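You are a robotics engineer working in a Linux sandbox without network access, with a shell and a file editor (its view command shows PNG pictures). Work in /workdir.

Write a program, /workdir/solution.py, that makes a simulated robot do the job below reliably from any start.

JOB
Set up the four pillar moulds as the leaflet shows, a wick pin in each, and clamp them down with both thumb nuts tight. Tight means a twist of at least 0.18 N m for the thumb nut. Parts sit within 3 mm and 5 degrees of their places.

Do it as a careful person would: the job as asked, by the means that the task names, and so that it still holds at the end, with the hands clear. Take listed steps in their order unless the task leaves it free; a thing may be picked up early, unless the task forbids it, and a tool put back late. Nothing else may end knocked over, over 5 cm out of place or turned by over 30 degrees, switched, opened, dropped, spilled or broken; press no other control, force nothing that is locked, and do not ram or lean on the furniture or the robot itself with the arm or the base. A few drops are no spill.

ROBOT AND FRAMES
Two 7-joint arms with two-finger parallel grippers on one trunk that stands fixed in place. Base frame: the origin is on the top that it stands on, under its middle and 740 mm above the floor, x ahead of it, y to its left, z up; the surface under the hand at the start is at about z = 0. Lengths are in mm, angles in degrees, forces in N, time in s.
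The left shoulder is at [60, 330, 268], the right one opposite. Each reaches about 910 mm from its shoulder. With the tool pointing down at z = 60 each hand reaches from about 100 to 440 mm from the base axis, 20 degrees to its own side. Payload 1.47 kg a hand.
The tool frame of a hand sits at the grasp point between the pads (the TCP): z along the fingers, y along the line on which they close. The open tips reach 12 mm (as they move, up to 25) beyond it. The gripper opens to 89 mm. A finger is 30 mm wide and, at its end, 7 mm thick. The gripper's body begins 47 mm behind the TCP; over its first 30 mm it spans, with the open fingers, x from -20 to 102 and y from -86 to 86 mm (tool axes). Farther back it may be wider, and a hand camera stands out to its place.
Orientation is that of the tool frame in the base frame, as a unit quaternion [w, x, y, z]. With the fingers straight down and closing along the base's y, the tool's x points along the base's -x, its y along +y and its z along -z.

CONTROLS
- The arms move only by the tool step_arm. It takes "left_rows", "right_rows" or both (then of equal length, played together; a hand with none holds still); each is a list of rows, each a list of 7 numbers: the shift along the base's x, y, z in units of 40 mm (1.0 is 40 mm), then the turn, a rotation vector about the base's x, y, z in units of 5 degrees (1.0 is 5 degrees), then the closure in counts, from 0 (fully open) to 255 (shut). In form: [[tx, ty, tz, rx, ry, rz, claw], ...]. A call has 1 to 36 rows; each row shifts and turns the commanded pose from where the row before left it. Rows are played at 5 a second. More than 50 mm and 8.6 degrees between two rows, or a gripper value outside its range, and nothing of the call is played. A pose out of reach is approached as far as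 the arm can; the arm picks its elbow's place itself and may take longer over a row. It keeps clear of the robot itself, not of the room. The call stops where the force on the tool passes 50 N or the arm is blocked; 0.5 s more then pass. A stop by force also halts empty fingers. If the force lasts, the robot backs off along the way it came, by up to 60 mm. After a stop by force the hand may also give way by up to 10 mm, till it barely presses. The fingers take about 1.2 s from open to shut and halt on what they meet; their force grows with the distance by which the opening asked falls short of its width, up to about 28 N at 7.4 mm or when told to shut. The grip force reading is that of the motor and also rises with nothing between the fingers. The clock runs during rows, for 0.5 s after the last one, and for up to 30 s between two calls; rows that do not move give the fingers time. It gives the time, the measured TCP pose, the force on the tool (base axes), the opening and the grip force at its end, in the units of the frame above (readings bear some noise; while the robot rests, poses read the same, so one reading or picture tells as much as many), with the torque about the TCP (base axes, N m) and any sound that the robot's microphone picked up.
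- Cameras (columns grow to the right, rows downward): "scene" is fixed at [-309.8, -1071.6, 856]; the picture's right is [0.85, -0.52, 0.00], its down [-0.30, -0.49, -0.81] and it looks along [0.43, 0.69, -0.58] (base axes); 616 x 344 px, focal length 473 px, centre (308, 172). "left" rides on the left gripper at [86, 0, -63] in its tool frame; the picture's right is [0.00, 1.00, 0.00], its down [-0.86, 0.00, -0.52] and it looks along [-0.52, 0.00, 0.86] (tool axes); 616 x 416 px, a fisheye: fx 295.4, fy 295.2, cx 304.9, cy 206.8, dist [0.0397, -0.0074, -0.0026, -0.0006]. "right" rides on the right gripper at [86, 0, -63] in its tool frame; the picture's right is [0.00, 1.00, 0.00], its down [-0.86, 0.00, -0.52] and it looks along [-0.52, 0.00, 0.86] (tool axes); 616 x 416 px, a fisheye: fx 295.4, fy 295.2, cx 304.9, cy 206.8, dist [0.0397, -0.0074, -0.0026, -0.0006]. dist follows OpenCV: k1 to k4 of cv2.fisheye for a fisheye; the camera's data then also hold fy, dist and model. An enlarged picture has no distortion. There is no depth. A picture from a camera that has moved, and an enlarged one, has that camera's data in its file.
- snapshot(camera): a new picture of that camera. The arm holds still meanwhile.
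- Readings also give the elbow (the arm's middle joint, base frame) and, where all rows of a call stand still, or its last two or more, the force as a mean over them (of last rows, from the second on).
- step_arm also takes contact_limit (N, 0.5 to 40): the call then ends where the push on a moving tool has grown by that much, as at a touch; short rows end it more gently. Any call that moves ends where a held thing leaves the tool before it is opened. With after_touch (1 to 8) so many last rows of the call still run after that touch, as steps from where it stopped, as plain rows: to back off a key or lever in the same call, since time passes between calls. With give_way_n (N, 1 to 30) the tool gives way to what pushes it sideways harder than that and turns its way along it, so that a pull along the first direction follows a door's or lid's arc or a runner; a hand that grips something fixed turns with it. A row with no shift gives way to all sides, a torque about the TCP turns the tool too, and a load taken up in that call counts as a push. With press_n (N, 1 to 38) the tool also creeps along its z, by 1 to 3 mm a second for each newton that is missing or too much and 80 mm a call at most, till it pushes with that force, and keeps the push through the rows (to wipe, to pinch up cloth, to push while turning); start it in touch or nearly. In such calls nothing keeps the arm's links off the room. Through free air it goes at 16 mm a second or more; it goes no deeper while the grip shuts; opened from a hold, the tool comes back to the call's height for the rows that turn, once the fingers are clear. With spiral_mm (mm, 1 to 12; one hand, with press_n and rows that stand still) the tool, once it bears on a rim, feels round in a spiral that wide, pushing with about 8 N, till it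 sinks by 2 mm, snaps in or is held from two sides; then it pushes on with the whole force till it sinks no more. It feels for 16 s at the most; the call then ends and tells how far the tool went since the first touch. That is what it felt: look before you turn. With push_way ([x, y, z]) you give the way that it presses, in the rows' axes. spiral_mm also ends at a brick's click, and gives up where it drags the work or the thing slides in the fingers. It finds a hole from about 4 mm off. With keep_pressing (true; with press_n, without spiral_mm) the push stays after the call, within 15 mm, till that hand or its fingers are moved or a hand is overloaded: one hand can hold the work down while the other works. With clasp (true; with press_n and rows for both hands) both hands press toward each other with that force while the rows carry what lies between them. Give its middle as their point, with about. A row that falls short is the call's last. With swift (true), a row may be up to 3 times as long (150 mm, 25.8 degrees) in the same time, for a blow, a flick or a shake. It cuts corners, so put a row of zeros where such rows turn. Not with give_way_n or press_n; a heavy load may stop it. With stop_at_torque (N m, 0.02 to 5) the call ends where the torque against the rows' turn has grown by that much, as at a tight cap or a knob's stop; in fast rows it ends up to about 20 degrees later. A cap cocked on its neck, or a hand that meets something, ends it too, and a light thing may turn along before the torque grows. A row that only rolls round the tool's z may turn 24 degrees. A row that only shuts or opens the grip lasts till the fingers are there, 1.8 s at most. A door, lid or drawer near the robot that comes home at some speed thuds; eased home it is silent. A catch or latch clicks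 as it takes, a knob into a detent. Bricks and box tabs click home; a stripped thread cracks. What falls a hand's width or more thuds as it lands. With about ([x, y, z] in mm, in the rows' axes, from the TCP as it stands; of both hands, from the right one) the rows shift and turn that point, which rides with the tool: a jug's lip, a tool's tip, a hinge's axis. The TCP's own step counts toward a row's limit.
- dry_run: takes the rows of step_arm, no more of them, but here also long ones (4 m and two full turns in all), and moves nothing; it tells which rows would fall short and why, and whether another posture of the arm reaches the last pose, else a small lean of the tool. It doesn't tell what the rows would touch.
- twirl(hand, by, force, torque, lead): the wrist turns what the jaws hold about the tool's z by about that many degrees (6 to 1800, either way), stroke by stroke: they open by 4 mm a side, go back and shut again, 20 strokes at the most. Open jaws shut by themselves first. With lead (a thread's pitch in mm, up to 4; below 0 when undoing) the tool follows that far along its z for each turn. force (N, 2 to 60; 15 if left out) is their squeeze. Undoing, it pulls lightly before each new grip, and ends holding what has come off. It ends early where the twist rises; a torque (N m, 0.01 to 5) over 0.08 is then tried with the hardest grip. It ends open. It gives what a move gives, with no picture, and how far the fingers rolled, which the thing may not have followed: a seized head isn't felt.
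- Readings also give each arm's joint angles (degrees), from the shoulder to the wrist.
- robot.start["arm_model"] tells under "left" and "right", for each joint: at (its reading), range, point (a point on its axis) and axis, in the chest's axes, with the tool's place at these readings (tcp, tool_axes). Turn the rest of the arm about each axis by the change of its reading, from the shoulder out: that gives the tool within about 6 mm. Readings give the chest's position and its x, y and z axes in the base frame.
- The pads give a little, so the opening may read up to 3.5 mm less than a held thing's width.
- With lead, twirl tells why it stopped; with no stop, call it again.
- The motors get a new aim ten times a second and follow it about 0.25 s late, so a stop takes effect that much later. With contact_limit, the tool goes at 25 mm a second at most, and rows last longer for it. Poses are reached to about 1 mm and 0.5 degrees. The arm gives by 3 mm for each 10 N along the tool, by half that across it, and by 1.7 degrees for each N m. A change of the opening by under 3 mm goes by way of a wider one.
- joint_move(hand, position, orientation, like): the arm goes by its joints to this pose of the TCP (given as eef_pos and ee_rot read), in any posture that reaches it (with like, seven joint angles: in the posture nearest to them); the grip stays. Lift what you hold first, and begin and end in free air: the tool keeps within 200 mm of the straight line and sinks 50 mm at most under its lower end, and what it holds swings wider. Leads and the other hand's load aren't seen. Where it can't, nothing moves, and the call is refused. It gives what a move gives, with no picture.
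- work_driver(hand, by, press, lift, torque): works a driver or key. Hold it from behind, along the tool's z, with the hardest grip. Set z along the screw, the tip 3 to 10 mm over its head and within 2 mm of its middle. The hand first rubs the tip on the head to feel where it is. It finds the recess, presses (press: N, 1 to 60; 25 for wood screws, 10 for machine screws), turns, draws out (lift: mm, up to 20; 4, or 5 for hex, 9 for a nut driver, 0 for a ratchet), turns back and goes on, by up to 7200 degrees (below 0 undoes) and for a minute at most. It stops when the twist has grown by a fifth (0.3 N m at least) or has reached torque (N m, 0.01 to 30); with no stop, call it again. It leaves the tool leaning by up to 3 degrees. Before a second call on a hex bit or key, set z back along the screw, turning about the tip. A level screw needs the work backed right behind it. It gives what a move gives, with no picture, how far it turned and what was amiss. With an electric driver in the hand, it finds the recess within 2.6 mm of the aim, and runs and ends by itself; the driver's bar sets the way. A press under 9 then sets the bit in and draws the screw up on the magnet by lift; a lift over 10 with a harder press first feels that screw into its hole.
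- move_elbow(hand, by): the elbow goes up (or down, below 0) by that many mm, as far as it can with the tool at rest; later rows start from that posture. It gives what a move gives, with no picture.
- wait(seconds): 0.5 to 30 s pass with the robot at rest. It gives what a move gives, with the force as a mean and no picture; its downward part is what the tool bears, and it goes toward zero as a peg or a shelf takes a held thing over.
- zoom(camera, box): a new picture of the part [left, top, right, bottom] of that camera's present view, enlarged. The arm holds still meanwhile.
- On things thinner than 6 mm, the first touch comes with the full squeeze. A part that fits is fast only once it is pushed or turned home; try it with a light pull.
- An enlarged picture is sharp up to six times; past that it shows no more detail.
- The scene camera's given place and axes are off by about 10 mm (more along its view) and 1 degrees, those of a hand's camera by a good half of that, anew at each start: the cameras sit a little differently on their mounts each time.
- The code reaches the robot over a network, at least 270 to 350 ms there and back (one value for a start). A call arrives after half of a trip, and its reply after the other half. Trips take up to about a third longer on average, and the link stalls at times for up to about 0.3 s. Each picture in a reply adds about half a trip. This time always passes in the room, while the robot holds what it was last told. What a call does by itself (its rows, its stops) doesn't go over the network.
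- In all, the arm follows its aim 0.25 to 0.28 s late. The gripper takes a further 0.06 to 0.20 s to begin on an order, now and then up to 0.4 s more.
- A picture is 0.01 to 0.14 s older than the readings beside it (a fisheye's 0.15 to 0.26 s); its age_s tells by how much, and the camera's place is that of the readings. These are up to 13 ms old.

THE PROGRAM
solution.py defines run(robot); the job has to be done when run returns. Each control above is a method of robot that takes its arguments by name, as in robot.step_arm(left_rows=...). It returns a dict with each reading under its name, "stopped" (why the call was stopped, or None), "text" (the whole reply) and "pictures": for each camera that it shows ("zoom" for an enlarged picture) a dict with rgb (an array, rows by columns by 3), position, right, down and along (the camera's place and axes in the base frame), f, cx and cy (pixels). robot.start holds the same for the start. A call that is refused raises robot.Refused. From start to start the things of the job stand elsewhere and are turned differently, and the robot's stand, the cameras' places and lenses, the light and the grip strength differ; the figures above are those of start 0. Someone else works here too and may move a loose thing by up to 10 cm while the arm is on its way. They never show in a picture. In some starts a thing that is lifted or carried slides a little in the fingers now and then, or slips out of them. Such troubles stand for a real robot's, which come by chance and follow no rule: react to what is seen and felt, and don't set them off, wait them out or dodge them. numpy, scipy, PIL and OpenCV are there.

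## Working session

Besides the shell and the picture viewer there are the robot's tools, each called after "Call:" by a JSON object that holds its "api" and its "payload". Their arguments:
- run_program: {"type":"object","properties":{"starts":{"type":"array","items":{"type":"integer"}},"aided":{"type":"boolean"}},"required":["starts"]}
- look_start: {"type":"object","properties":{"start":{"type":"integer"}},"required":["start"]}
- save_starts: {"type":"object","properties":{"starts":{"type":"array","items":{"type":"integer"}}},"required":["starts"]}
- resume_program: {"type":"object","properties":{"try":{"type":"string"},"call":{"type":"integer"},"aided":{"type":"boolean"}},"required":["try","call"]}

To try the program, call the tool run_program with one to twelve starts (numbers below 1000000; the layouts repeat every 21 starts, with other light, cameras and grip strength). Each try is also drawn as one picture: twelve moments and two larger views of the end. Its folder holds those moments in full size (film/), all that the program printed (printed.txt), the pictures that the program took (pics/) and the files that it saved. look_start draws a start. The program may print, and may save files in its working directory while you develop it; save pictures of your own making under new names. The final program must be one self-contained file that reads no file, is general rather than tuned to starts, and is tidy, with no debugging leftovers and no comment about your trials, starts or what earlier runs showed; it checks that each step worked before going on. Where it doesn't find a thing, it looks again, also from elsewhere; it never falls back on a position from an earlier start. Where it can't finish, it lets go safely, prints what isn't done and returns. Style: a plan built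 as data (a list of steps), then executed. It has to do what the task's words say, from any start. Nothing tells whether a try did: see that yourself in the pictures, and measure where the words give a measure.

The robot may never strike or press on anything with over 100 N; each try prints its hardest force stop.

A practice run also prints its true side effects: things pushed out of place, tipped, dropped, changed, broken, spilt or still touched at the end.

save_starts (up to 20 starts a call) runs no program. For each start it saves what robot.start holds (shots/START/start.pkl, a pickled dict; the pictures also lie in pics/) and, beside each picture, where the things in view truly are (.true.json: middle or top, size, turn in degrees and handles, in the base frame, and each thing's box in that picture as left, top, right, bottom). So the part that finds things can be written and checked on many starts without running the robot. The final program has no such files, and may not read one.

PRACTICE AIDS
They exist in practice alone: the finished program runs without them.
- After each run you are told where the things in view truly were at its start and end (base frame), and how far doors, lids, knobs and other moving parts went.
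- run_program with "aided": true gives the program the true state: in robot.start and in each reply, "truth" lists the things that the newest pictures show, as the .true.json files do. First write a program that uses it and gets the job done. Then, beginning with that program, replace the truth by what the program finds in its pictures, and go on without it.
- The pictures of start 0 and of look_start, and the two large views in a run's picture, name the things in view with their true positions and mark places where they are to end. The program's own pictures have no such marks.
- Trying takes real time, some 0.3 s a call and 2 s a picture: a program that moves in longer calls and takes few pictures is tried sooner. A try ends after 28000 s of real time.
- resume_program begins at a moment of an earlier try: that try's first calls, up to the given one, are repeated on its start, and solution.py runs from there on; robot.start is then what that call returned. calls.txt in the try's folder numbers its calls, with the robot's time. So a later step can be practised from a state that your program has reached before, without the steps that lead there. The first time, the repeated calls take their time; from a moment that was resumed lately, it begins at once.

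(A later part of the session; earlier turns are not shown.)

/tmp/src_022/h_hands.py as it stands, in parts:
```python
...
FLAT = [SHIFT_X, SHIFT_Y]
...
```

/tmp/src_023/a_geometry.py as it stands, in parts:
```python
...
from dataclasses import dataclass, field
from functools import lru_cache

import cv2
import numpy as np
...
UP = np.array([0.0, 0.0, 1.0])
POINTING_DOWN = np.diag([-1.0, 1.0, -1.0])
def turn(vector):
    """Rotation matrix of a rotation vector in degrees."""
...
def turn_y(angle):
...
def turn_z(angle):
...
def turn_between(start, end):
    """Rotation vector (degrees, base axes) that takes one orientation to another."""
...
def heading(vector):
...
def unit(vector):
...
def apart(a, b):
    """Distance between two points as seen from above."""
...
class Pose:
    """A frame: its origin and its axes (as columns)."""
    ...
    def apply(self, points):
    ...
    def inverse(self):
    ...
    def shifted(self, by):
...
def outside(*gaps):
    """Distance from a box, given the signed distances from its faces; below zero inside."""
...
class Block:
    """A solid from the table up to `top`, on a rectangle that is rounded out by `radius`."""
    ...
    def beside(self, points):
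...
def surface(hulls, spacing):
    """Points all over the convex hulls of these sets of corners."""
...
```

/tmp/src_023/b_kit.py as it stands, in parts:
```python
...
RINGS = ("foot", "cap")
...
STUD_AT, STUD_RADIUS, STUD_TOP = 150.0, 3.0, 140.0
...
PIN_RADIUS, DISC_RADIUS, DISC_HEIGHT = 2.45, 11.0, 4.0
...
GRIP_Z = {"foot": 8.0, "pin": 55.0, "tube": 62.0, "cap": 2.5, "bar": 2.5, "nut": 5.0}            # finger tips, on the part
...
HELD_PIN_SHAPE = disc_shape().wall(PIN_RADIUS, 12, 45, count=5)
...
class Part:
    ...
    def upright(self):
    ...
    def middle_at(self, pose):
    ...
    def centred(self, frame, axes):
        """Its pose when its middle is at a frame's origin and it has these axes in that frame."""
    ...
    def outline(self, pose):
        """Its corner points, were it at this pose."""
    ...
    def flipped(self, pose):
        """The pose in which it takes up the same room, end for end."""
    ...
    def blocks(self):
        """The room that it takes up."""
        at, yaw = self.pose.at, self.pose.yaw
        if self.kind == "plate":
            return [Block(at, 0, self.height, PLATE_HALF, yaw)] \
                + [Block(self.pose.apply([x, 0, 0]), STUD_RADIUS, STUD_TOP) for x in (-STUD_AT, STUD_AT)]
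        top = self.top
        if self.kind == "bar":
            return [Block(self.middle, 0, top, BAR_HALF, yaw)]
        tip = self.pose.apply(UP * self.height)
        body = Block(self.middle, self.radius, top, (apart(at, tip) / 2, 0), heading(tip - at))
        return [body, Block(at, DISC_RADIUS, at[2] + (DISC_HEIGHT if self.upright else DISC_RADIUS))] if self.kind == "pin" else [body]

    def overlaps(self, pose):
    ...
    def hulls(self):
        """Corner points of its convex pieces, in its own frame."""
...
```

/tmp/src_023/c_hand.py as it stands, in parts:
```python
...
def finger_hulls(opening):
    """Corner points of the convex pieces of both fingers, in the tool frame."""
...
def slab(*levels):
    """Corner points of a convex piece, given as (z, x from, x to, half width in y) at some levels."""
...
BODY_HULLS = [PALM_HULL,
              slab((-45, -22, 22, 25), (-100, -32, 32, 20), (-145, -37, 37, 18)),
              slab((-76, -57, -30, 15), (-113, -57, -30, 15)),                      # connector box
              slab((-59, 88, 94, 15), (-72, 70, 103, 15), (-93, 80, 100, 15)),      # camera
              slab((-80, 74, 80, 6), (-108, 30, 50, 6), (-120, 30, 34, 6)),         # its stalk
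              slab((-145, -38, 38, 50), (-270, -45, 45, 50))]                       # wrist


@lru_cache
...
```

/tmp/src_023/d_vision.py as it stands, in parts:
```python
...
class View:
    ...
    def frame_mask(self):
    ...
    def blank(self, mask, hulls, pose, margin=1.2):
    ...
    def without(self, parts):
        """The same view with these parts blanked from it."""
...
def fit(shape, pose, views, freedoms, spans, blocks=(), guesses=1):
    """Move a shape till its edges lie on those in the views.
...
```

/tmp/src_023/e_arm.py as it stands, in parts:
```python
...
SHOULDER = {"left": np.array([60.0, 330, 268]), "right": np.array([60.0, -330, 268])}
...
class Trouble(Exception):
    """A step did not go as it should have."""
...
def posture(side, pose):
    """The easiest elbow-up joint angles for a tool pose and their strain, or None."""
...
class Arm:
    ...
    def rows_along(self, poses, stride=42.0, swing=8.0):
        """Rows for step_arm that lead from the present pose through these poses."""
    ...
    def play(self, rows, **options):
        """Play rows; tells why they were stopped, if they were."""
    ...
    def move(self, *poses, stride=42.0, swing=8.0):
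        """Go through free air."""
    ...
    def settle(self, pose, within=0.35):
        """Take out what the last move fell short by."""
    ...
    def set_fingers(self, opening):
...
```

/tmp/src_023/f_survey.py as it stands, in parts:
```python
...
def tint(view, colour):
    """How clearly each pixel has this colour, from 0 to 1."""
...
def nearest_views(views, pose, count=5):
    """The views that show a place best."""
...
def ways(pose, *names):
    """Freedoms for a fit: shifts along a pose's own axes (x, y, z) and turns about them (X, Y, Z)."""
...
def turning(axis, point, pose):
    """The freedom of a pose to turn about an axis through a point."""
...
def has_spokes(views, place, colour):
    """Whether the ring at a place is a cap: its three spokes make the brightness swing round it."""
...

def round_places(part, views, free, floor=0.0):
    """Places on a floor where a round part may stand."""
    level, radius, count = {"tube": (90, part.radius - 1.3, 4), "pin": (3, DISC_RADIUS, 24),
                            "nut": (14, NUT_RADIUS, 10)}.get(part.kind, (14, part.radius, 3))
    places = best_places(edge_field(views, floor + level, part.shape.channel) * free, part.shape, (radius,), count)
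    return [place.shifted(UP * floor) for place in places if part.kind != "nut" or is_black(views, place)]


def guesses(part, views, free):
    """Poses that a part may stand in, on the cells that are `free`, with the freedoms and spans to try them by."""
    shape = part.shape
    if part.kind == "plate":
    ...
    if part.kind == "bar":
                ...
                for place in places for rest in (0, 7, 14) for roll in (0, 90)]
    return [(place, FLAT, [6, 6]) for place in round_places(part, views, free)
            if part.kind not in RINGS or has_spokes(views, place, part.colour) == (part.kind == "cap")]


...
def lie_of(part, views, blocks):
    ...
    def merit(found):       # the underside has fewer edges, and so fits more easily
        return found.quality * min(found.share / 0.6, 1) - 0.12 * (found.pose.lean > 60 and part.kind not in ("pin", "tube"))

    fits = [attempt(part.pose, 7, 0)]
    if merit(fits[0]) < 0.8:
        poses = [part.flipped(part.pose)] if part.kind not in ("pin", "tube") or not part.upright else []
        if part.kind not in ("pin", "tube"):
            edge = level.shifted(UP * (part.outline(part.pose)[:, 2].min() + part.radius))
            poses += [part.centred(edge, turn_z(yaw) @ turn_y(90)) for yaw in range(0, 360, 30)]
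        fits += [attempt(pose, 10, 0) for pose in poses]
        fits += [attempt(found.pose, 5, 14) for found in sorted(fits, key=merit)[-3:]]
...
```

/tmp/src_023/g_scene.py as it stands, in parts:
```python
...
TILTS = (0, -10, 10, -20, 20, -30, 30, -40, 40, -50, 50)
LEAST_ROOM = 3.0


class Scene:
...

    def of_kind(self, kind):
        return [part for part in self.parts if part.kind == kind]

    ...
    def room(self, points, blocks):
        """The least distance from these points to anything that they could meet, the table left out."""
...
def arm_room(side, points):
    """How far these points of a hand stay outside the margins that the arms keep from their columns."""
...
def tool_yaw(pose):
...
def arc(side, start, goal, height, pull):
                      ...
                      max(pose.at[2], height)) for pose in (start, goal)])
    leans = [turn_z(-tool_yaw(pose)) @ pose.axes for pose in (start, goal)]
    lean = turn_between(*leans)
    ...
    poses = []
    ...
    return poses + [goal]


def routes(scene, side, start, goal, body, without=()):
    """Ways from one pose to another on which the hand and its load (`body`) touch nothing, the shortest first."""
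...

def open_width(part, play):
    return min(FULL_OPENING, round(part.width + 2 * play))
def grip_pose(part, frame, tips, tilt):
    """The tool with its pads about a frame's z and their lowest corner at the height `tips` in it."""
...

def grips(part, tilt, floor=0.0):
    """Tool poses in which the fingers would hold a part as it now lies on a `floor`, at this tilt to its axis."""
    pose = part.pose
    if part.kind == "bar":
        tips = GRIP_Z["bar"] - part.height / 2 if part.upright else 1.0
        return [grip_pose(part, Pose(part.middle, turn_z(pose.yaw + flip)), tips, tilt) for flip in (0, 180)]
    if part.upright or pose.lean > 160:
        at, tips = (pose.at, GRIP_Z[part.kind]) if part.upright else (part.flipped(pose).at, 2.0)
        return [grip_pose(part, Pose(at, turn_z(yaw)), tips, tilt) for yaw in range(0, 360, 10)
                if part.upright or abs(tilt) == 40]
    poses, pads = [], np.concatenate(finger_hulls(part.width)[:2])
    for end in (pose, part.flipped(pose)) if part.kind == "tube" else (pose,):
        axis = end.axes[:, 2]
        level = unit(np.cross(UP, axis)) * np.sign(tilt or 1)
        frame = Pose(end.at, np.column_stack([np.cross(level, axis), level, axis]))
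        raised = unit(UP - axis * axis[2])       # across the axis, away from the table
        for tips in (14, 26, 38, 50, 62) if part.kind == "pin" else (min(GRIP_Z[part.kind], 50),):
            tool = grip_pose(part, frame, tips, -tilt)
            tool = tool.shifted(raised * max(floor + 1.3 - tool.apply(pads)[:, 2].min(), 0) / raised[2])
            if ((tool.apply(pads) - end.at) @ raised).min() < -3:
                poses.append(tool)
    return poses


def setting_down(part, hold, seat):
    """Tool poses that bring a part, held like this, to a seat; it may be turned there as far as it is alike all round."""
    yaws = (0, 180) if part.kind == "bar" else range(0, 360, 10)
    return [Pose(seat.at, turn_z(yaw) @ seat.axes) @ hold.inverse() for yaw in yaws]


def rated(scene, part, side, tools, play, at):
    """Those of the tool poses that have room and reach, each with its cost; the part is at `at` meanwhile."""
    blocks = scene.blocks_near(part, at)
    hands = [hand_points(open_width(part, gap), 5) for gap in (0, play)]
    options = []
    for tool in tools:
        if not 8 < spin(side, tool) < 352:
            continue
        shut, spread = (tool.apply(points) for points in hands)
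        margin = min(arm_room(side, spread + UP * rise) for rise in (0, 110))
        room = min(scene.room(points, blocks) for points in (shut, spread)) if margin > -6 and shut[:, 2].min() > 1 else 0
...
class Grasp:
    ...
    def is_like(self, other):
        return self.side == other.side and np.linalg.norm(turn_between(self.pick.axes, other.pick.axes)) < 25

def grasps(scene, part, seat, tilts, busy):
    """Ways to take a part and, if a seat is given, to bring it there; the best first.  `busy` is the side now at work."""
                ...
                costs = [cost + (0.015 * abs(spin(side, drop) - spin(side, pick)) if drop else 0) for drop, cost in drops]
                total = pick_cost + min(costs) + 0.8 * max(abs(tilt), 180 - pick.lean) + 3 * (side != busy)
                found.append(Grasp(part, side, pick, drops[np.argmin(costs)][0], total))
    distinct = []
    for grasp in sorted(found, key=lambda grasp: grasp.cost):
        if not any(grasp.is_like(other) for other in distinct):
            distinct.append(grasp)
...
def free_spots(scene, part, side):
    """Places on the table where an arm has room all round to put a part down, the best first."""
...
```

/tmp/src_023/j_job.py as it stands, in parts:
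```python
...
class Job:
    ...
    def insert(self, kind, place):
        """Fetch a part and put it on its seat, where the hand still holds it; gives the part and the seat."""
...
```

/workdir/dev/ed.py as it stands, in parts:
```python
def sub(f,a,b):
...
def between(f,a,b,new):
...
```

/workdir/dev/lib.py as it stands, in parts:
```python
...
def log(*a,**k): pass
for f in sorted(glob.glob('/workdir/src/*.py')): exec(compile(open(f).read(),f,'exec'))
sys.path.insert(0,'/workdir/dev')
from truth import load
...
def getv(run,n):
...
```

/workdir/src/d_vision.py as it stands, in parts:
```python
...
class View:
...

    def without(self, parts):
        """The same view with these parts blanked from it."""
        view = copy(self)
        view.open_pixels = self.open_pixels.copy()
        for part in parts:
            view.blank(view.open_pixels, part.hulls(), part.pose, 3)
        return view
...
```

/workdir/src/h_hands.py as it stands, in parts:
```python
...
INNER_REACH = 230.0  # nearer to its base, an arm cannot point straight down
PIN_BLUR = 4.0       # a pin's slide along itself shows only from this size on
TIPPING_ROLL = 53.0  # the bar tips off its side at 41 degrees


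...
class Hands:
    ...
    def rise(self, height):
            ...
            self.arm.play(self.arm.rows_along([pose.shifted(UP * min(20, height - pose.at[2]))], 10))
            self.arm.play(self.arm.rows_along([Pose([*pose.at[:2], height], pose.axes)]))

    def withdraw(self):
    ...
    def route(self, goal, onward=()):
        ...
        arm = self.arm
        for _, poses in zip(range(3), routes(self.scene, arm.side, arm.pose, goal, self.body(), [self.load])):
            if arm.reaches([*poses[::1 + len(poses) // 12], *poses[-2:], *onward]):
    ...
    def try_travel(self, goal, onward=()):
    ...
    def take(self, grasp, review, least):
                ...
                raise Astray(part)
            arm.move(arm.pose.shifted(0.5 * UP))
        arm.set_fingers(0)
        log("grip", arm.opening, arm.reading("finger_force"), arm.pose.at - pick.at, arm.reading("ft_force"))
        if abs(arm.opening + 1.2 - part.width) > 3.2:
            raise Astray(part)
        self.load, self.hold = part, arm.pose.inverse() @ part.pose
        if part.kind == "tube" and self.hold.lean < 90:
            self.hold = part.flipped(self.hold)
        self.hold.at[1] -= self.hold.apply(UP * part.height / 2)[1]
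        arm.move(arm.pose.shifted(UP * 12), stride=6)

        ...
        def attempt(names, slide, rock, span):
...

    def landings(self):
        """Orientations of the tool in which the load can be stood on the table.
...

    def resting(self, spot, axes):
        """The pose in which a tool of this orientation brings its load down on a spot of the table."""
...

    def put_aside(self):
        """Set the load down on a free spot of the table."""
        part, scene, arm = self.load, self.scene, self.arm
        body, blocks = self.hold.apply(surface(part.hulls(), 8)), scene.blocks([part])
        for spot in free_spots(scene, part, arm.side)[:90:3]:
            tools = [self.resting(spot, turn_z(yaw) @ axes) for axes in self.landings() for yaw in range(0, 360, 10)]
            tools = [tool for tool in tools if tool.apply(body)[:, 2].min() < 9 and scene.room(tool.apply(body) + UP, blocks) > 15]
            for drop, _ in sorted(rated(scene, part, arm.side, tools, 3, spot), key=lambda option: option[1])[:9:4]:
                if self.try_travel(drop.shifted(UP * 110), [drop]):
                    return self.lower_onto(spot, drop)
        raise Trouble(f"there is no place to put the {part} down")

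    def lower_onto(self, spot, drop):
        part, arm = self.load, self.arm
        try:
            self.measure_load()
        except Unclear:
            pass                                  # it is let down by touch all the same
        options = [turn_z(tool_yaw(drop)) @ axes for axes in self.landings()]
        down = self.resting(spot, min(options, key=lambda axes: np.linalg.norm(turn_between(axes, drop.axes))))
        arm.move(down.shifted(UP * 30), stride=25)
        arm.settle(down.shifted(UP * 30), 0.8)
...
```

```bash
cd /workdir; cat > /tmp/p.py <<'E'
import sys; sys.path.insert(0,'/workdir/dev')
from ed import *
# ---- kit
sub('b_kit.py','''        tip = self.pose.apply(UP * self.height)
        body = Block(self.middle, self.radius, top, (apart(at, tip) / 2, 0), heading(tip - at))
        return [body, Block(at, DISC_RADIUS, at[2] + (DISC_HEIGHT if self.upright else DISC_RADIUS))] if self.kind == "pin" else [body]
''','''        axis = self.pose.axes[:, 2]
        rounding = self.radius * abs(axis[2])
        body = Block(self.middle, rounding, top, (np.hypot(*axis[:2]) * self.height / 2, self.radius - rounding), heading(axis))
        return [body, Block(at, DISC_RADIUS, at[2] + (DISC_HEIGHT if self.upright else DISC_RADIUS))] if self.kind == "pin" else [body]

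    def distance(self, pose, points):
        """How far these points are from the round part, were it at this pose."""
        x, y, z = pose.inverse().apply(points).T
        return outside(np.hypot(x, y) - self.radius, np.abs(z - self.height / 2) - self.height / 2).min()

    def hold_in(self, tool):
        """Its pose in a tool that grips it; a tube's top is the end nearer to the hand."""
        hold = tool.inverse() @ self.pose
        hold = self.flipped(hold) if self.kind == "tube" and hold.lean < 90 else hold
        return hold.shifted(-self.middle_at(hold) * [0, 1, 0])
''')
sub('c_hand.py','''              slab((-145, -38, 38, 50), (-270, -45, 45, 50))]                       # wrist
''','''              slab((-145, -38, 38, 50), (-270, -45, 45, 50))]                       # wrist
BODY_POINTS = surface(BODY_HULLS[:-1], 5)
''')
# ---- finding
sub('f_survey.py','''    return [(place, FLAT, [6, 6]) for place in round_places(part, views, free)
            if part.kind not in RINGS or has_spokes(views, place, part.colour) == (part.kind == "cap")]
''','''    places = round_places(part, views, free)
    if part.kind in RINGS:
        places = [fit(shape, place, nearest_views(views, place), FLAT, [10, 10]).pose for place in places]
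        places = [place for place in places if has_spokes(views, place, part.colour) == (part.kind == "cap")]
    return [(place, FLAT, [6, 6]) for place in places]
''')
sub('f_survey.py','''def round_places(''','''def has_its_colour(part, pose, views):
    """Whether a foot's or a cap's colour shows where it would be at this pose."""
    insides = [view.blank(np.ones_like(view.open_pixels), part.hulls(), pose, 0) == 0 for view in views]
    return any(tint(view, part.colour)[inside].sum() > 0.25 * inside.sum() for view, inside in zip(views, insides))


def round_places(''')
sub('f_survey.py','''        return found.quality * min(found.share / 0.6, 1) - 0.12 * (found.pose.lean > 60 and part.kind not in ("pin", "tube"))

    fits = [attempt(part.pose, 7, 0)]
    if merit(fits[0]) < 0.8:
        poses = [part.flipped(part.pose)] if part.kind not in ("pin", "tube") or not part.upright else []
        if part.kind not in ("pin", "tube"):
            edge = level.shifted(UP * (part.outline(part.pose)[:, 2].min() + part.radius))
            poses += [part.centred(edge, turn_z(yaw) @ turn_y(90)) for yaw in range(0, 360, 30)]
''','''        sunk = part.outline(found.pose)[:, 2].min() < -3
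        return found.quality * min(found.share / 0.8, 1) - 0.12 * (found.pose.lean > 60 and not slender) - sunk

    slender = part.kind in ("pin", "tube")
    fits = [attempt(part.pose, 7, 0)]
    if merit(fits[0]) < 0.8:
        ends = [part.pose] if slender and part.upright else [part.pose, part.flipped(part.pose)]
        poses = ends[1:] + [end.shifted(UP * 16) for end in ends]
        if not slender:
            edge = level.shifted(UP * (part.outline(part.pose)[:, 2].min() + part.radius))
            poses += [part.centred(edge, turn_z(yaw) @ turn_y(90)) for yaw in range(0, 360, 30)]
        elif not part.upright:       # it may lean on something
            level_axis = unit(np.cross(UP, part.pose.axes[:, 2]))
            poses += [part.centred(Pose(part.middle + UP * abs(pitch) * 0.8), turn(level_axis * pitch) @ end.axes)
                      for end in ends[:1 + (part.kind == "pin")] for pitch in (-32, -16, 16, 32)]
''')
# ---- grasps
between('g_scene.py','def routes(','def open_width','''def routes(scene, side, start, goal, body, load):
    """Ways from one pose to another on which the hand and its load (`body`) touch nothing.

    The shortest comes first, but a load is carried past the plate rather than over what stands on it.
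    """
    blocks, plate = scene.blocks([load]), scene.plate.blocks()[0] if load else None
    lowest = STUD_TOP + 12 - min(pose.apply(body)[:, 2].min() - pose.at[2] for pose in (start, goal))
    at_ends = min(12, *(scene.room(pose.apply(body), blocks) - 1 for pose in (start, goal)))
    low = [arc(side, start, goal, lowest, pull) for pull in (0, 70, 130, -70)]
    if load:
        low[:3] = sorted(low[:3], key=lambda poses: sum(plate.beside(pose.at) < 0 for pose in poses) + len(poses) / 4)
    high = ((290, 0), (290, 70), (360, 0), (290, 150), (360, 100), (360, -100), (420, 60))
    for poses in chain(low, (arc(side, start, goal, max(height, lowest), pull) for height, pull in high)):
        if all(posture(side, pose) for pose in poses[::2]) \\
                and all(arm_room(side, pose.apply(body)) > -8 for pose in poses) \\
                and all(scene.room(pose.apply(body), blocks) >= at_ends for pose in poses):
            yield poses


''')
sub('a_geometry.py','from functools import lru_cache\n','from functools import lru_cache\nfrom itertools import chain, product\n')
sub('g_scene.py','''    leans = [turn_z(-tool_yaw(pose))''','''    ends[0, 0] += 20 * (ends[0, 0] < 150 and start.at[2] < height - 60)      # rise away from the arm's own column
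    leans = [turn_z(-tool_yaw(pose))''')
between('g_scene.py','def grips(','def setting_down','''def grips(part, tilt, floor=0.0):
    """Tool poses of about this tilt in which the fingers would hold a part as it now lies on a `floor`."""
    pose = part.pose
    if part.kind == "bar":
        tips = GRIP_Z["bar"] - part.height / 2 if part.upright else 1.0
        return [grip_pose(part, Pose(part.middle, turn_z(pose.yaw + flip)), tips, tilt) for flip in (0, 180)]
    if part.upright or pose.lean > 160:
        at, tips = (pose.at, GRIP_Z[part.kind]) if part.upright else (part.flipped(pose).at, 2.0)
        return [grip_pose(part, Pose(at, turn_z(yaw)), tips, tilt) for yaw in range(0, 360, 10)]
    ends = [pose, part.flipped(pose)] if part.kind == "tube" else [pose]
    heights = {"pin": (14, 26, 38, 50, 62), "tube": (50, 30)}.get(part.kind, [GRIP_Z[part.kind]])
    pads = np.concatenate([hull for play in (0, 7) for hull in finger_hulls(open_width(part, play))[:2]])
    poses = []
    for end, facing, roll, tips in product(ends, (1, -1), (0, 20, -20), heights):
        axis, slant = end.axes[:, 2], end.lean - tilt           # the tool's angle to that axis
        if not 0 < slant < (100 if part.kind == "tube" else 125):
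            continue
        across = turn(axis * roll) @ unit(np.cross(UP, axis)) * facing
        raised = np.cross(axis, across) * facing                # across the axis too, and away from the table
        tool = grip_pose(part, Pose(end.at, np.column_stack([np.cross(across, axis), across, axis])), tips, -facing * slant)
        depth = -((tool.apply(pads) - end.at) @ raised).min()
        least = max(floor + 1.3 - tool.apply(pads)[:, 2].min(), 0) / raised[2]
        for lift in (least, depth - 3) if depth - least > 7 else (least,):
            if depth - lift > 2.9 and part.distance(end, tool.apply(BODY_POINTS) + raised * lift) > 4:
                poses.append(tool.shifted(raised * lift))
    return poses


def landings(part, hold):
    """Orientations of the tool in which a part, held like this, can be stood on the table, the best first.

    Each comes with the quarter turns by which the part is then still off upright.  A bar held on
    its side is leant past its tipping point, so that it settles on its broad face.
    """
    axis = hold.axes[:, 2]
    if part.kind == "bar" and abs(axis[1]) > 0.7:
        return [(0, turn([roll, 0, 0]) @ POINTING_DOWN) for roll in (-TIPPING_ROLL, TIPPING_ROLL)]
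    slant = np.degrees(np.arctan2(axis[0], -axis[2]))
    tilts = slant - np.copysign([0, 90, 180], slant)
    return [(quarters, turn_y(tilt) @ POINTING_DOWN) for quarters, tilt in enumerate(tilts) if abs(tilt) < STEEPEST]


''')
sub('g_scene.py','''LEAST_ROOM = 3.0
''','''STEEPEST = 59.0      # the tilt up to which the hand can set a part down
TIPPING_ROLL = 53.0  # the bar tips off its side at 41 degrees
QUARTER_COST = 100.0 # the cost of a grasp that leaves its part a quarter turn off upright
LEAST_ROOM = 3.0
''')
sub('g_scene.py','''                total = pick_cost + min(costs) + 0.8 * max(abs(tilt), 180 - pick.lean) + 3 * (side != busy)
''','''                total = pick_cost + min(costs) + 0.8 * max(abs(tilt), 180 - pick.lean) + 3 * (side != busy)
                if not part.upright:
                    quarters, axes = landings(part, part.hold_in(pick))[0]
                    total += QUARTER_COST * quarters + 0.3 * (180 - Pose(pick.at, axes).lean)
''')
sub('g_scene.py','''        return self.side == other.side and np.linalg.norm(turn_between(self.pick.axes, other.pick.axes)) < 25''',
'''        return self.side == other.side and np.linalg.norm(turn_between(self.pick.axes, other.pick.axes)) < 25''')
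sub('g_scene.py','''    def of_kind(self, kind):''','''    def without(self, parts):
        scene = copy(self)
        scene.parts = [part for part in self.parts if part not in parts]
        return scene

    def of_kind(self, kind):''')
# ---- hands
sub('h_hands.py','''PIN_BLUR = 4.0       # a pin's slide along itself shows only from this size on
TIPPING_ROLL = 53.0  # the bar tips off its side at 41 degrees
''','''PIN_SWING = 2.3      # from the camera, a pin's disc that has swung farther looks just like one that has slid
''')
sub('h_hands.py','self.body(), [self.load])):','self.body(), self.load)):')
sub('h_hands.py','''            self.arm.play(self.arm.rows_along([Pose([*pose.at[:2], height], pose.axes)]))
''','''            outward = (pose.at - SHOULDER[self.side]) * [1, 1, 0]
            at = pose.at + unit(outward) * 20 * (np.linalg.norm(outward) < 150)
            self.arm.play(self.arm.rows_along([Pose([*at[:2], height], pose.axes)]))
''')
sub('h_hands.py','''            arm.move(arm.pose.shifted(0.5 * UP))
        arm.set_fingers(0)
''','''            arm.move(arm.pose.shifted(0.5 * UP))
        arm.settle(Pose([*pick.at[:2], arm.pose.at[2]], pick.axes), 1.1)
        arm.set_fingers(0)
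''')
sub('h_hands.py','''        self.load, self.hold = part, arm.pose.inverse() @ part.pose
        if part.kind == "tube" and self.hold.lean < 90:
            self.hold = part.flipped(self.hold)
        self.hold.at[1] -= self.hold.apply(UP * part.height / 2)[1]
''','''        self.load, self.hold = part, part.hold_in(arm.pose)
''')
between('h_hands.py','    def landings(self):','    def resting(','')
between('h_hands.py','    def put_aside(self):','    def lower_onto','''    def put_aside(self):
        """Set the load down on a free spot of the table; if not upright, then so that it can be righted from there."""
        part, scene, side = self.load, self.scene, self.side
        body, blocks = self.hold.apply(surface(part.hulls(), 8)), scene.blocks([part])

        def drops(spot, quarters, axes):
            tools = [self.resting(spot, turn_z(yaw) @ axes) for yaw in range(0, 360, 10)]
            tools = [tool for tool in tools if tool.apply(body)[:, 2].min() < 9 and scene.room(tool.apply(body) + UP, blocks) > 15]
            for tool, _ in sorted(rated(scene, part, side, tools, 3, spot), key=lambda option: option[1])[::4]:
                part.pose = (tool @ self.hold).shifted(-UP * tool.apply(body)[:, 2].min())
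                if not quarters or any(grasp.cost < QUARTER_COST * quarters - 25 for grasp in grasps(scene, part, None, (40, 50), side)):
                    yield spot, tool

        for quarters, axes in landings(part, self.hold):
            options = (islice(drops(spot, quarters, axes), 2) for spot in free_spots(scene, part, side)[:90:3])
            for spot, drop in islice(chain.from_iterable(options), 8):
                if self.try_travel(drop.shifted(UP * 110), [drop]):
                    return self.lower_onto(spot, drop)
        raise Trouble(f"there is no place to put the {part} down")

''')
sub('a_geometry.py','import chain, product','import chain, islice, product')
sub('h_hands.py','''        options = [turn_z(tool_yaw(drop)) @ axes for axes in self.landings()]
''','''        options = [turn_z(tool_yaw(drop)) @ axes for _, axes in landings(part, self.hold)]
        options = [axes for axes in options if np.linalg.norm(turn_between(axes, drop.axes)) < 12] or [drop.axes]
''')
sub('h_hands.py','''        down = self.resting(spot, min(options, key=lambda axes: np.linalg.norm(turn_between(axes, drop.axes))))
''','''        down = self.resting(spot, options[0])
''')
sub('h_hands.py','''        for _, poses in zip(range(3), routes(self.scene, arm.side, arm.pose, goal, self.body(), self.load)):''',
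'''        for poses in islice(routes(self.scene, arm.side, arm.pose, goal, self.body(), self.load), 4):''')
E
python3 /tmp/p.py; grep -n "def measure_load" -A42 src/h_hands.py | head -5; cat > /tmp/a.py <<'E'
import sys; sys.path.insert(0,'/workdir/dev')
from lib import *
import re
# pin holds: rock fit versus slide fit
for f in sorted(glob.glob('/workdir/runs/02[23]_start*/log.txt')):
    run=f.split('/')[-2]; L=open(f).read().split('\n'); kind=None; first=False
    for i,l in enumerate(L):
        if l.startswith('=='): kind='pin' if l.split()[1]=='pin' and abs(float(l.split()[5]))<25 else None; first=True
        if l.startswith('hold') and kind and first:
            first=False; n=int(l.split('[')[-1].split(']')[0]); v,P=getv(run,n); v.open_pixels=v.frame_mask()
            nums=[float(x) for x in re.findall(r'-?\d+\.?\d*',l)]; tool=v.tool
            hold=tool.inverse()@P[0]; prior=tool@Pose(hold.at-nums[:3],turn(-np.array(nums[3:6]))@hold.axes)
            pads,across=tool.apply(UP*12),tool.axes[:,1]
            r=fit(HELD_PIN_SHAPE,prior,[v],[turning(across,pads,prior),ways(tool,'y')[0]],[5,1],guesses=3)
            d=(r.pose.at-prior.at)@tool.axes
            nxt=[x[:28] for x in L[i+1:i+5] if x.startswith('touch')]
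            print(run[1:],n,'old',np.array(nums[:3]),'rock',d,round(r.quality,2),nxt)
E
python3 /tmp/a.py > /tmp/o.txt; wc -l /tmp/o.txt; cut -c1-130 /tmp/o.txt
```

```text
169:    def measure_load(self):
170-        """Find how the part sits in the fingers now, as it may have slid.  Of the bar, too little shows for that."""
171-        part, points = self.load, self.load.outline(self.load_pose)
172-        if not self.holds_on():
173-            raise Astray(part)
75 /tmp/o.txt
22_start37 46 old [-0.   -0.23  0.25] rock [ 0.06 -0.12  0.  ] 0.96 ['touch [ 0.69  0.67 -0.13] [-']
22_start37 50 old [ 0.   -0.25 -0.58] rock [-0.52 -0.22  0.  ] 0.95 ['touch [0.93 0.51 3.87] [-0.3']
22_start37 54 old [-0.   -0.33 -1.12] rock [-0.72 -0.28 -0.  ] 0.93 ['touch [ 0.44 -0.63  1.22] [-']
22_start37 58 old [ 0.   -0.26  0.  ] rock [-0.7  -0.25  0.  ] 0.89 ['touch [ 0.1  -0.27 -0.14] [ ']
22_start38 52 old [ 0.    0.14 -0.18] rock [-0.24  0.18 -0.  ] 0.94 ['touch [-0.09  0.1   0.38] [-']
22_start38 56 old [-0.   -0.16  0.25] rock [-0.19  0.07  0.  ] 0.92 ['touch [ 0.49 -0.34 -0.27] [ ']
22_start38 60 old [0.   0.21 1.11] rock [ 0.59  0.21 -0.01] 0.95 ['touch [ 0.75 -0.09  0.42] [0']
22_start38 64 old [ 0.03 -0.27  9.41] rock [-5.19 -0.51 -0.13] 0.45 ['touch [-0.13 -0.12  5.72] [-']
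22_start39 58 old [ 0.   -0.33  0.5 ] rock [-0.11 -0.2  -0.  ] 0.91 ['touch [-0.09  0.12  0.21] [-']
22_start39 62 old [ 0.   -0.41 -0.25] rock [-0.07 -0.41  0.  ] 0.97 ['touch [ 0.68 -0.57  4.24] [-']
22_start39 68 old [-0.   -0.33 -0.37] rock [-0.3  -0.38  0.  ] 0.93 ['touch [-0.39  0.    0.48] [-']
22_start39 72 old [-0.01 -0.37  2.6 ] rock [ 1.65 -0.42  0.  ] 0.95 ['touch [-0.39 -0.24 -2.2 ] [0']
22_start40 46 old [ 0.   -0.21 -1.28] rock [-0.8  -0.2   0.01] 0.93 ['touch [-0.6  -0.17  1.29] [-']
22_start40 50 old [-0.01 -0.15  0.6 ] rock [ 1.89 -0.2   0.01] 0.94 ['touch [0.27 0.38 4.9 ] [0.5 ']
22_start40 54 old [ 0.   -0.1  -0.01] rock [ 0.4  -0.16  0.  ] 0.96 ['touch [-0.39  0.65  0.06] [-']
22_start40 58 old [ 0.   -0.07 -0.4 ] rock [-0.34 -0.13 -0.  ] 0.95 ['touch [ 0.07 -0.18  0.34] [-']
22_start41 62 old [ 0.   -0.41 -1.62] rock [-0.96 -0.46 -0.01] 0.94 ['touch [-0.47  0.32  1.66] [0']
22_start41 66 old [ 0.   -0.48 -0.27] rock [-0.29 -0.44  0.01] 0.96 ['touch [ 0.83 -0.34  3.55] [-']
22_start41 70 old [-0.   -0.41  0.61] rock [-0.32 -0.35  0.  ] 0.96 ['touch [-0.66 -0.54 -0.8 ] [0']
22_start41 74 old [-0.05 -0.55 -0.29] rock [-0.29 -0.57  0.05] 0.94 ['touch [ 0.57 -0.57  3.79] [ ']
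22_start43 46 old [ 0.   -0.67 -0.19] rock [-0.26 -0.61  0.  ] 0.91 ['touch [-0.03 -0.19 -0.08] [ ']
22_start43 55 old [ 0.   -0.49  0.07] rock [ 0.   -0.44 -0.  ] 0.94 ['touch [ 0.19 -0.08 -0.14] [ ']
22_start43 59 old [ 0.   -0.43 -0.28] rock [-0.37 -0.45 -0.01] 0.91 ['touch [ 0.48 -0.05  0.96] [-']
22_start44 49 old [ 0.01 -0.63 -0.57] rock [-0.63 -0.71 -0.01] 0.94 ['touch [-0.04 -0.46  0.38] [0']
22_start44 53 old [-0.   -0.51 -0.6 ] rock [-0.53 -0.55 -0.01] 0.96 ['touch [ 0.26 -0.86  0.62] [-']
22_start44 58 old [ 0.   -0.3   0.26] rock [-1.64 -0.63  0.01] 0.91 ['touch [-0.05 -0.55  3.83] [ ']
22_start44 64 old [ 0.  -0.4  0.5] rock [-0.09 -0.71  0.  ] 0.87 ['touch [-0.04 -0.35 -0.38] [0']
22_start46 50 old [-0.   -0.43  0.78] rock [ 0.69 -0.43  0.01] 0.9 ['touch [0.21 0.27 2.74] [-0.4']
22_start46 54 old [ 0.   -0.43 -0.36] rock [-0.31 -0.43  0.  ] 0.94 ['touch [-0.02 -0.05  3.76] [0']
22_start46 58 old [-0.01 -0.35 -1.27] rock [-0.74 -0.32  0.01] 0.88 ['touch [ 0.85 -0.04  4.79] [-']
22_start46 62 old [ 0.   -0.38 -0.06] rock [-0.28 -0.31 -0.  ] 0.95 ['touch [ 0.45 -0.14 -0.14] [-']
22_start47 46 old [-0.01 -0.34 -2.72] rock [-1.39 -0.19  0.02] 0.93 ['touch [ 0.29 -0.55  7.02] [ ']
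22_start47 52 old [ 0.   -0.23 -1.27] rock [-0.86 -0.11 -0.01] 0.93 ['touch [0.12 0.17 1.36] [0.1 ']
22_start47 56 old [ 0.   -0.27  0.38] rock [ 0.69 -0.19 -0.02] 0.88 ['touch [ 0.5  -0.95  3.11] [ ']
22_start47 60 old [ 0.01 -0.22 -0.68] rock [-0.53 -0.23 -0.  ] 0.93 ['touch [ 0.4  -0.01  4.18] [0']
22_start48 46 old [-0.   -0.28 -0.  ] rock [ 0.52 -0.36 -0.01] 0.93 ['touch [-0.05 -0.01  3.22] [-']
22_start48 50 old [ 0.   -0.52  0.32] rock [ 0.16 -0.48  0.  ] 0.93 ['touch [ 0.06  0.35 -0.29] [ ']
22_start48 54 old [ 0.   -0.26 -0.11] rock [-1.61 -0.26  0.  ] 0.91 ['touch [ 0.23  0.8  -0.1 ] [ ']
22_start48 58 old [ 0.   -0.34 -0.56] rock [-0.48 -0.35 -0.01] 0.92 ['touch [-0.04 -0.28  4.18] [ ']
22_start50 46 old [ 0.   -0.17  0.08] rock [-0.82  0.02 -0.  ] 0.93 ['touch [ 0.25 -0.24  0.02] [-']
22_start50 50 old [-0.   -0.45 -2.6 ] rock [-1.62 -0.55 -0.  ] 0.96 ['touch [-0.68 -0.32  2.7 ] [1']
22_start50 58 old [ 0.   -0.07 -0.05] rock [-0.87 -0.45  0.  ] 0.97 ['touch [0.12 0.08 3.43] [ 0.1']
22_start50 62 old [ 0.   -0.31 -0.42] rock [-1.02 -0.4   0.  ] 0.92 ['touch [-0.66 -0.14  0.65] [-']
22_start54 50 old [-0.   -0.28 -2.26] rock [-1.47 -0.39 -0.04] 0.96 ['touch [-0.34 -0.04  2.47] [0']
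22_start54 58 old [ 0.   -0.42  0.77] rock [-0.05 -0.53 -0.  ] 0.96 ['touch [ 0.68 -0.12 -0.34] [1']
22_start54 63 old [ 0.   -0.53 -0.8 ] rock [-0.66 -0.68  0.01] 0.91 ['touch [-0.17 -0.1   0.79] [-']
22_start54 67 old [ 0.   -0.52 -0.54] rock [-0.68 -0.67 -0.  ] 0.96 ['touch [0.36 0.14 0.48] [-1. ']
23_start23 49 old [ 0.   -0.4  -0.34] rock [-0.21 -0.39 -0.  ] 0.93 ['touch [-0.19  0.96  3.71] [ ']
23_start23 53 old [ 0.   -0.3   0.53] rock [ 0.41 -0.31 -0.01] 0.97 ['touch [0.74 0.19 3.29] [ 0.6']
23_start23 57 old [-0.   -0.8  -0.85] rock [-0.54 -0.78  0.  ] 0.93 ['touch [ 0.46  0.14 -0.09] [-']
23_start23 61 old [ 0.   -0.47  1.57] rock [ 1.22 -0.55 -0.  ] 0.96 ['touch [-0.27 -0.73  2.79] [-']
23_start45 63 old [ 0.   -0.14 -0.63] rock [-0.35 -0.14 -0.01] 0.91 ['touch [0.29 0.46 0.29] [-0.5']
23_start45 67 old [-0.01 -0.49 -0.69] rock [-0.4  -0.45  0.01] 0.94 ['touch [-0.6   0.04  3.19] [ ']
23_start45 71 old [ 0.03  0.07 -2.46] rock [-1.43  0.15  0.  ] 0.94 ['touch [ 0.34 -0.35 -0.51] [ ']
23_start51 75 old [ 0.   0.2 -0.4] rock [-0.25  0.19  0.01] 0.96 ['touch [-1.1   0.84 -0.01] [0']
23_start51 79 old [-0.   -0.02 -0.34] rock [-0.19 -0.01  0.  ] 0.97 ['touch [-0.49  1.01  0.21] [-']
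23_start51 83 old [ 0.01  0.24 -0.84] rock [-0.55  0.27  0.01] 0.94 ['touch [0.64 0.06 3.3 ] [0.7 ']
23_start51 87 old [-0.    0.05 -0.82] rock [-0.54  0.08  0.01] 0.94 ['touch [ 0.81 -0.22 -0.1 ] [-']
23_start59 55 old [-0.02  0.02 -3.17] rock [-1.91  0.05  0.04] 0.92 ['touch [ 0.47 -0.68  0.1 ] [ ']
23_start59 59 old [ 0.   -0.01  0.18] rock [ 0.11 -0.    0.  ] 0.9 ['touch [ 0.01 -0.02 -0.1 ] [ ']
23_start59 63 old [-0.   -0.16 -0.8 ] rock [-0.49 -0.17 -0.  ] 0.96 ['touch [-0.3   0.28  0.29] [ ']
23_start59 67 old [ 0.    0.06 -0.7 ] rock [-0.42  0.07  0.  ] 0.93 ['touch [-0.16 -0.33 -0.03] [-']
23_start64 46 old [-0.   -0.45 -0.07] rock [-0.04 -0.45  0.  ] 0.93 ['touch [ 0.69 -0.97  3.6 ] [ ']
23_start64 50 old [-0.01 -0.68 -0.83] rock [-0.49 -0.69  0.01] 0.95 ['touch [-0.28 -0.02  0.19] [-']
23_start64 54 old [ 0.   -0.53  0.39] rock [ 0.17 -0.53  0.  ] 0.96 ['touch [-0.66  0.4   3.59] [-']
23_start64 58 old [ 0.   -0.68 -1.25] rock [-0.73 -0.65 -0.01] 0.97 ['touch [ 0.88 -0.46  3.4 ] [-']
23_start67 87 old [-0.   -0.18 -0.59] rock [-0.36 -0.17 -0.  ] 0.97 ['touch [-0.42  1.02  0.21] [ ']
23_start67 91 old [-0.01 -0.3  -2.12] rock [-1.37 -0.21  0.01] 0.91 ['touch [ 0.22 -0.04  3.28] [ ']
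23_start67 95 old [-0.   -0.27  0.05] rock [ 0.05 -0.27  0.  ] 0.96 ['touch [-0.06 -0.15  0.1 ] [-']
23_start67 115 old [ 0.   -0.18  0.88] rock [ 0.52 -0.21  0.  ] 0.95 ['touch [ 0.49  0.05 -0.12] [0']
23_start69 55 old [-0.01 -0.4  -3.28] rock [-1.83 -0.41 -0.03] 0.95 ['touch [ 0.21 -1.1   3.9 ] [-']
23_start69 59 old [ 0.01 -0.33 -3.8 ] rock [-2.17 -0.39 -0.02] 0.92 ['touch [ 0.7  -0.56  0.59] [-']
23_start69 63 old [-0.01 -0.28 -4.88] rock [-2.72 -0.31 -0.03] 0.95 ['touch [-1.54  0.75  9.67] [-']
23_start69 73 old [ 0.   -0.51 -0.56] rock [-0.33 -0.52 -0.01] 0.94 ['touch [-0.53 -0.69  0.1 ] [0']
23_start69 77 old [-0.02 -0.66 -2.1 ] rock [-1.48 -0.56  0.02] 0.94 ['touch [0.6  0.38 4.58] [ 0. ']
```

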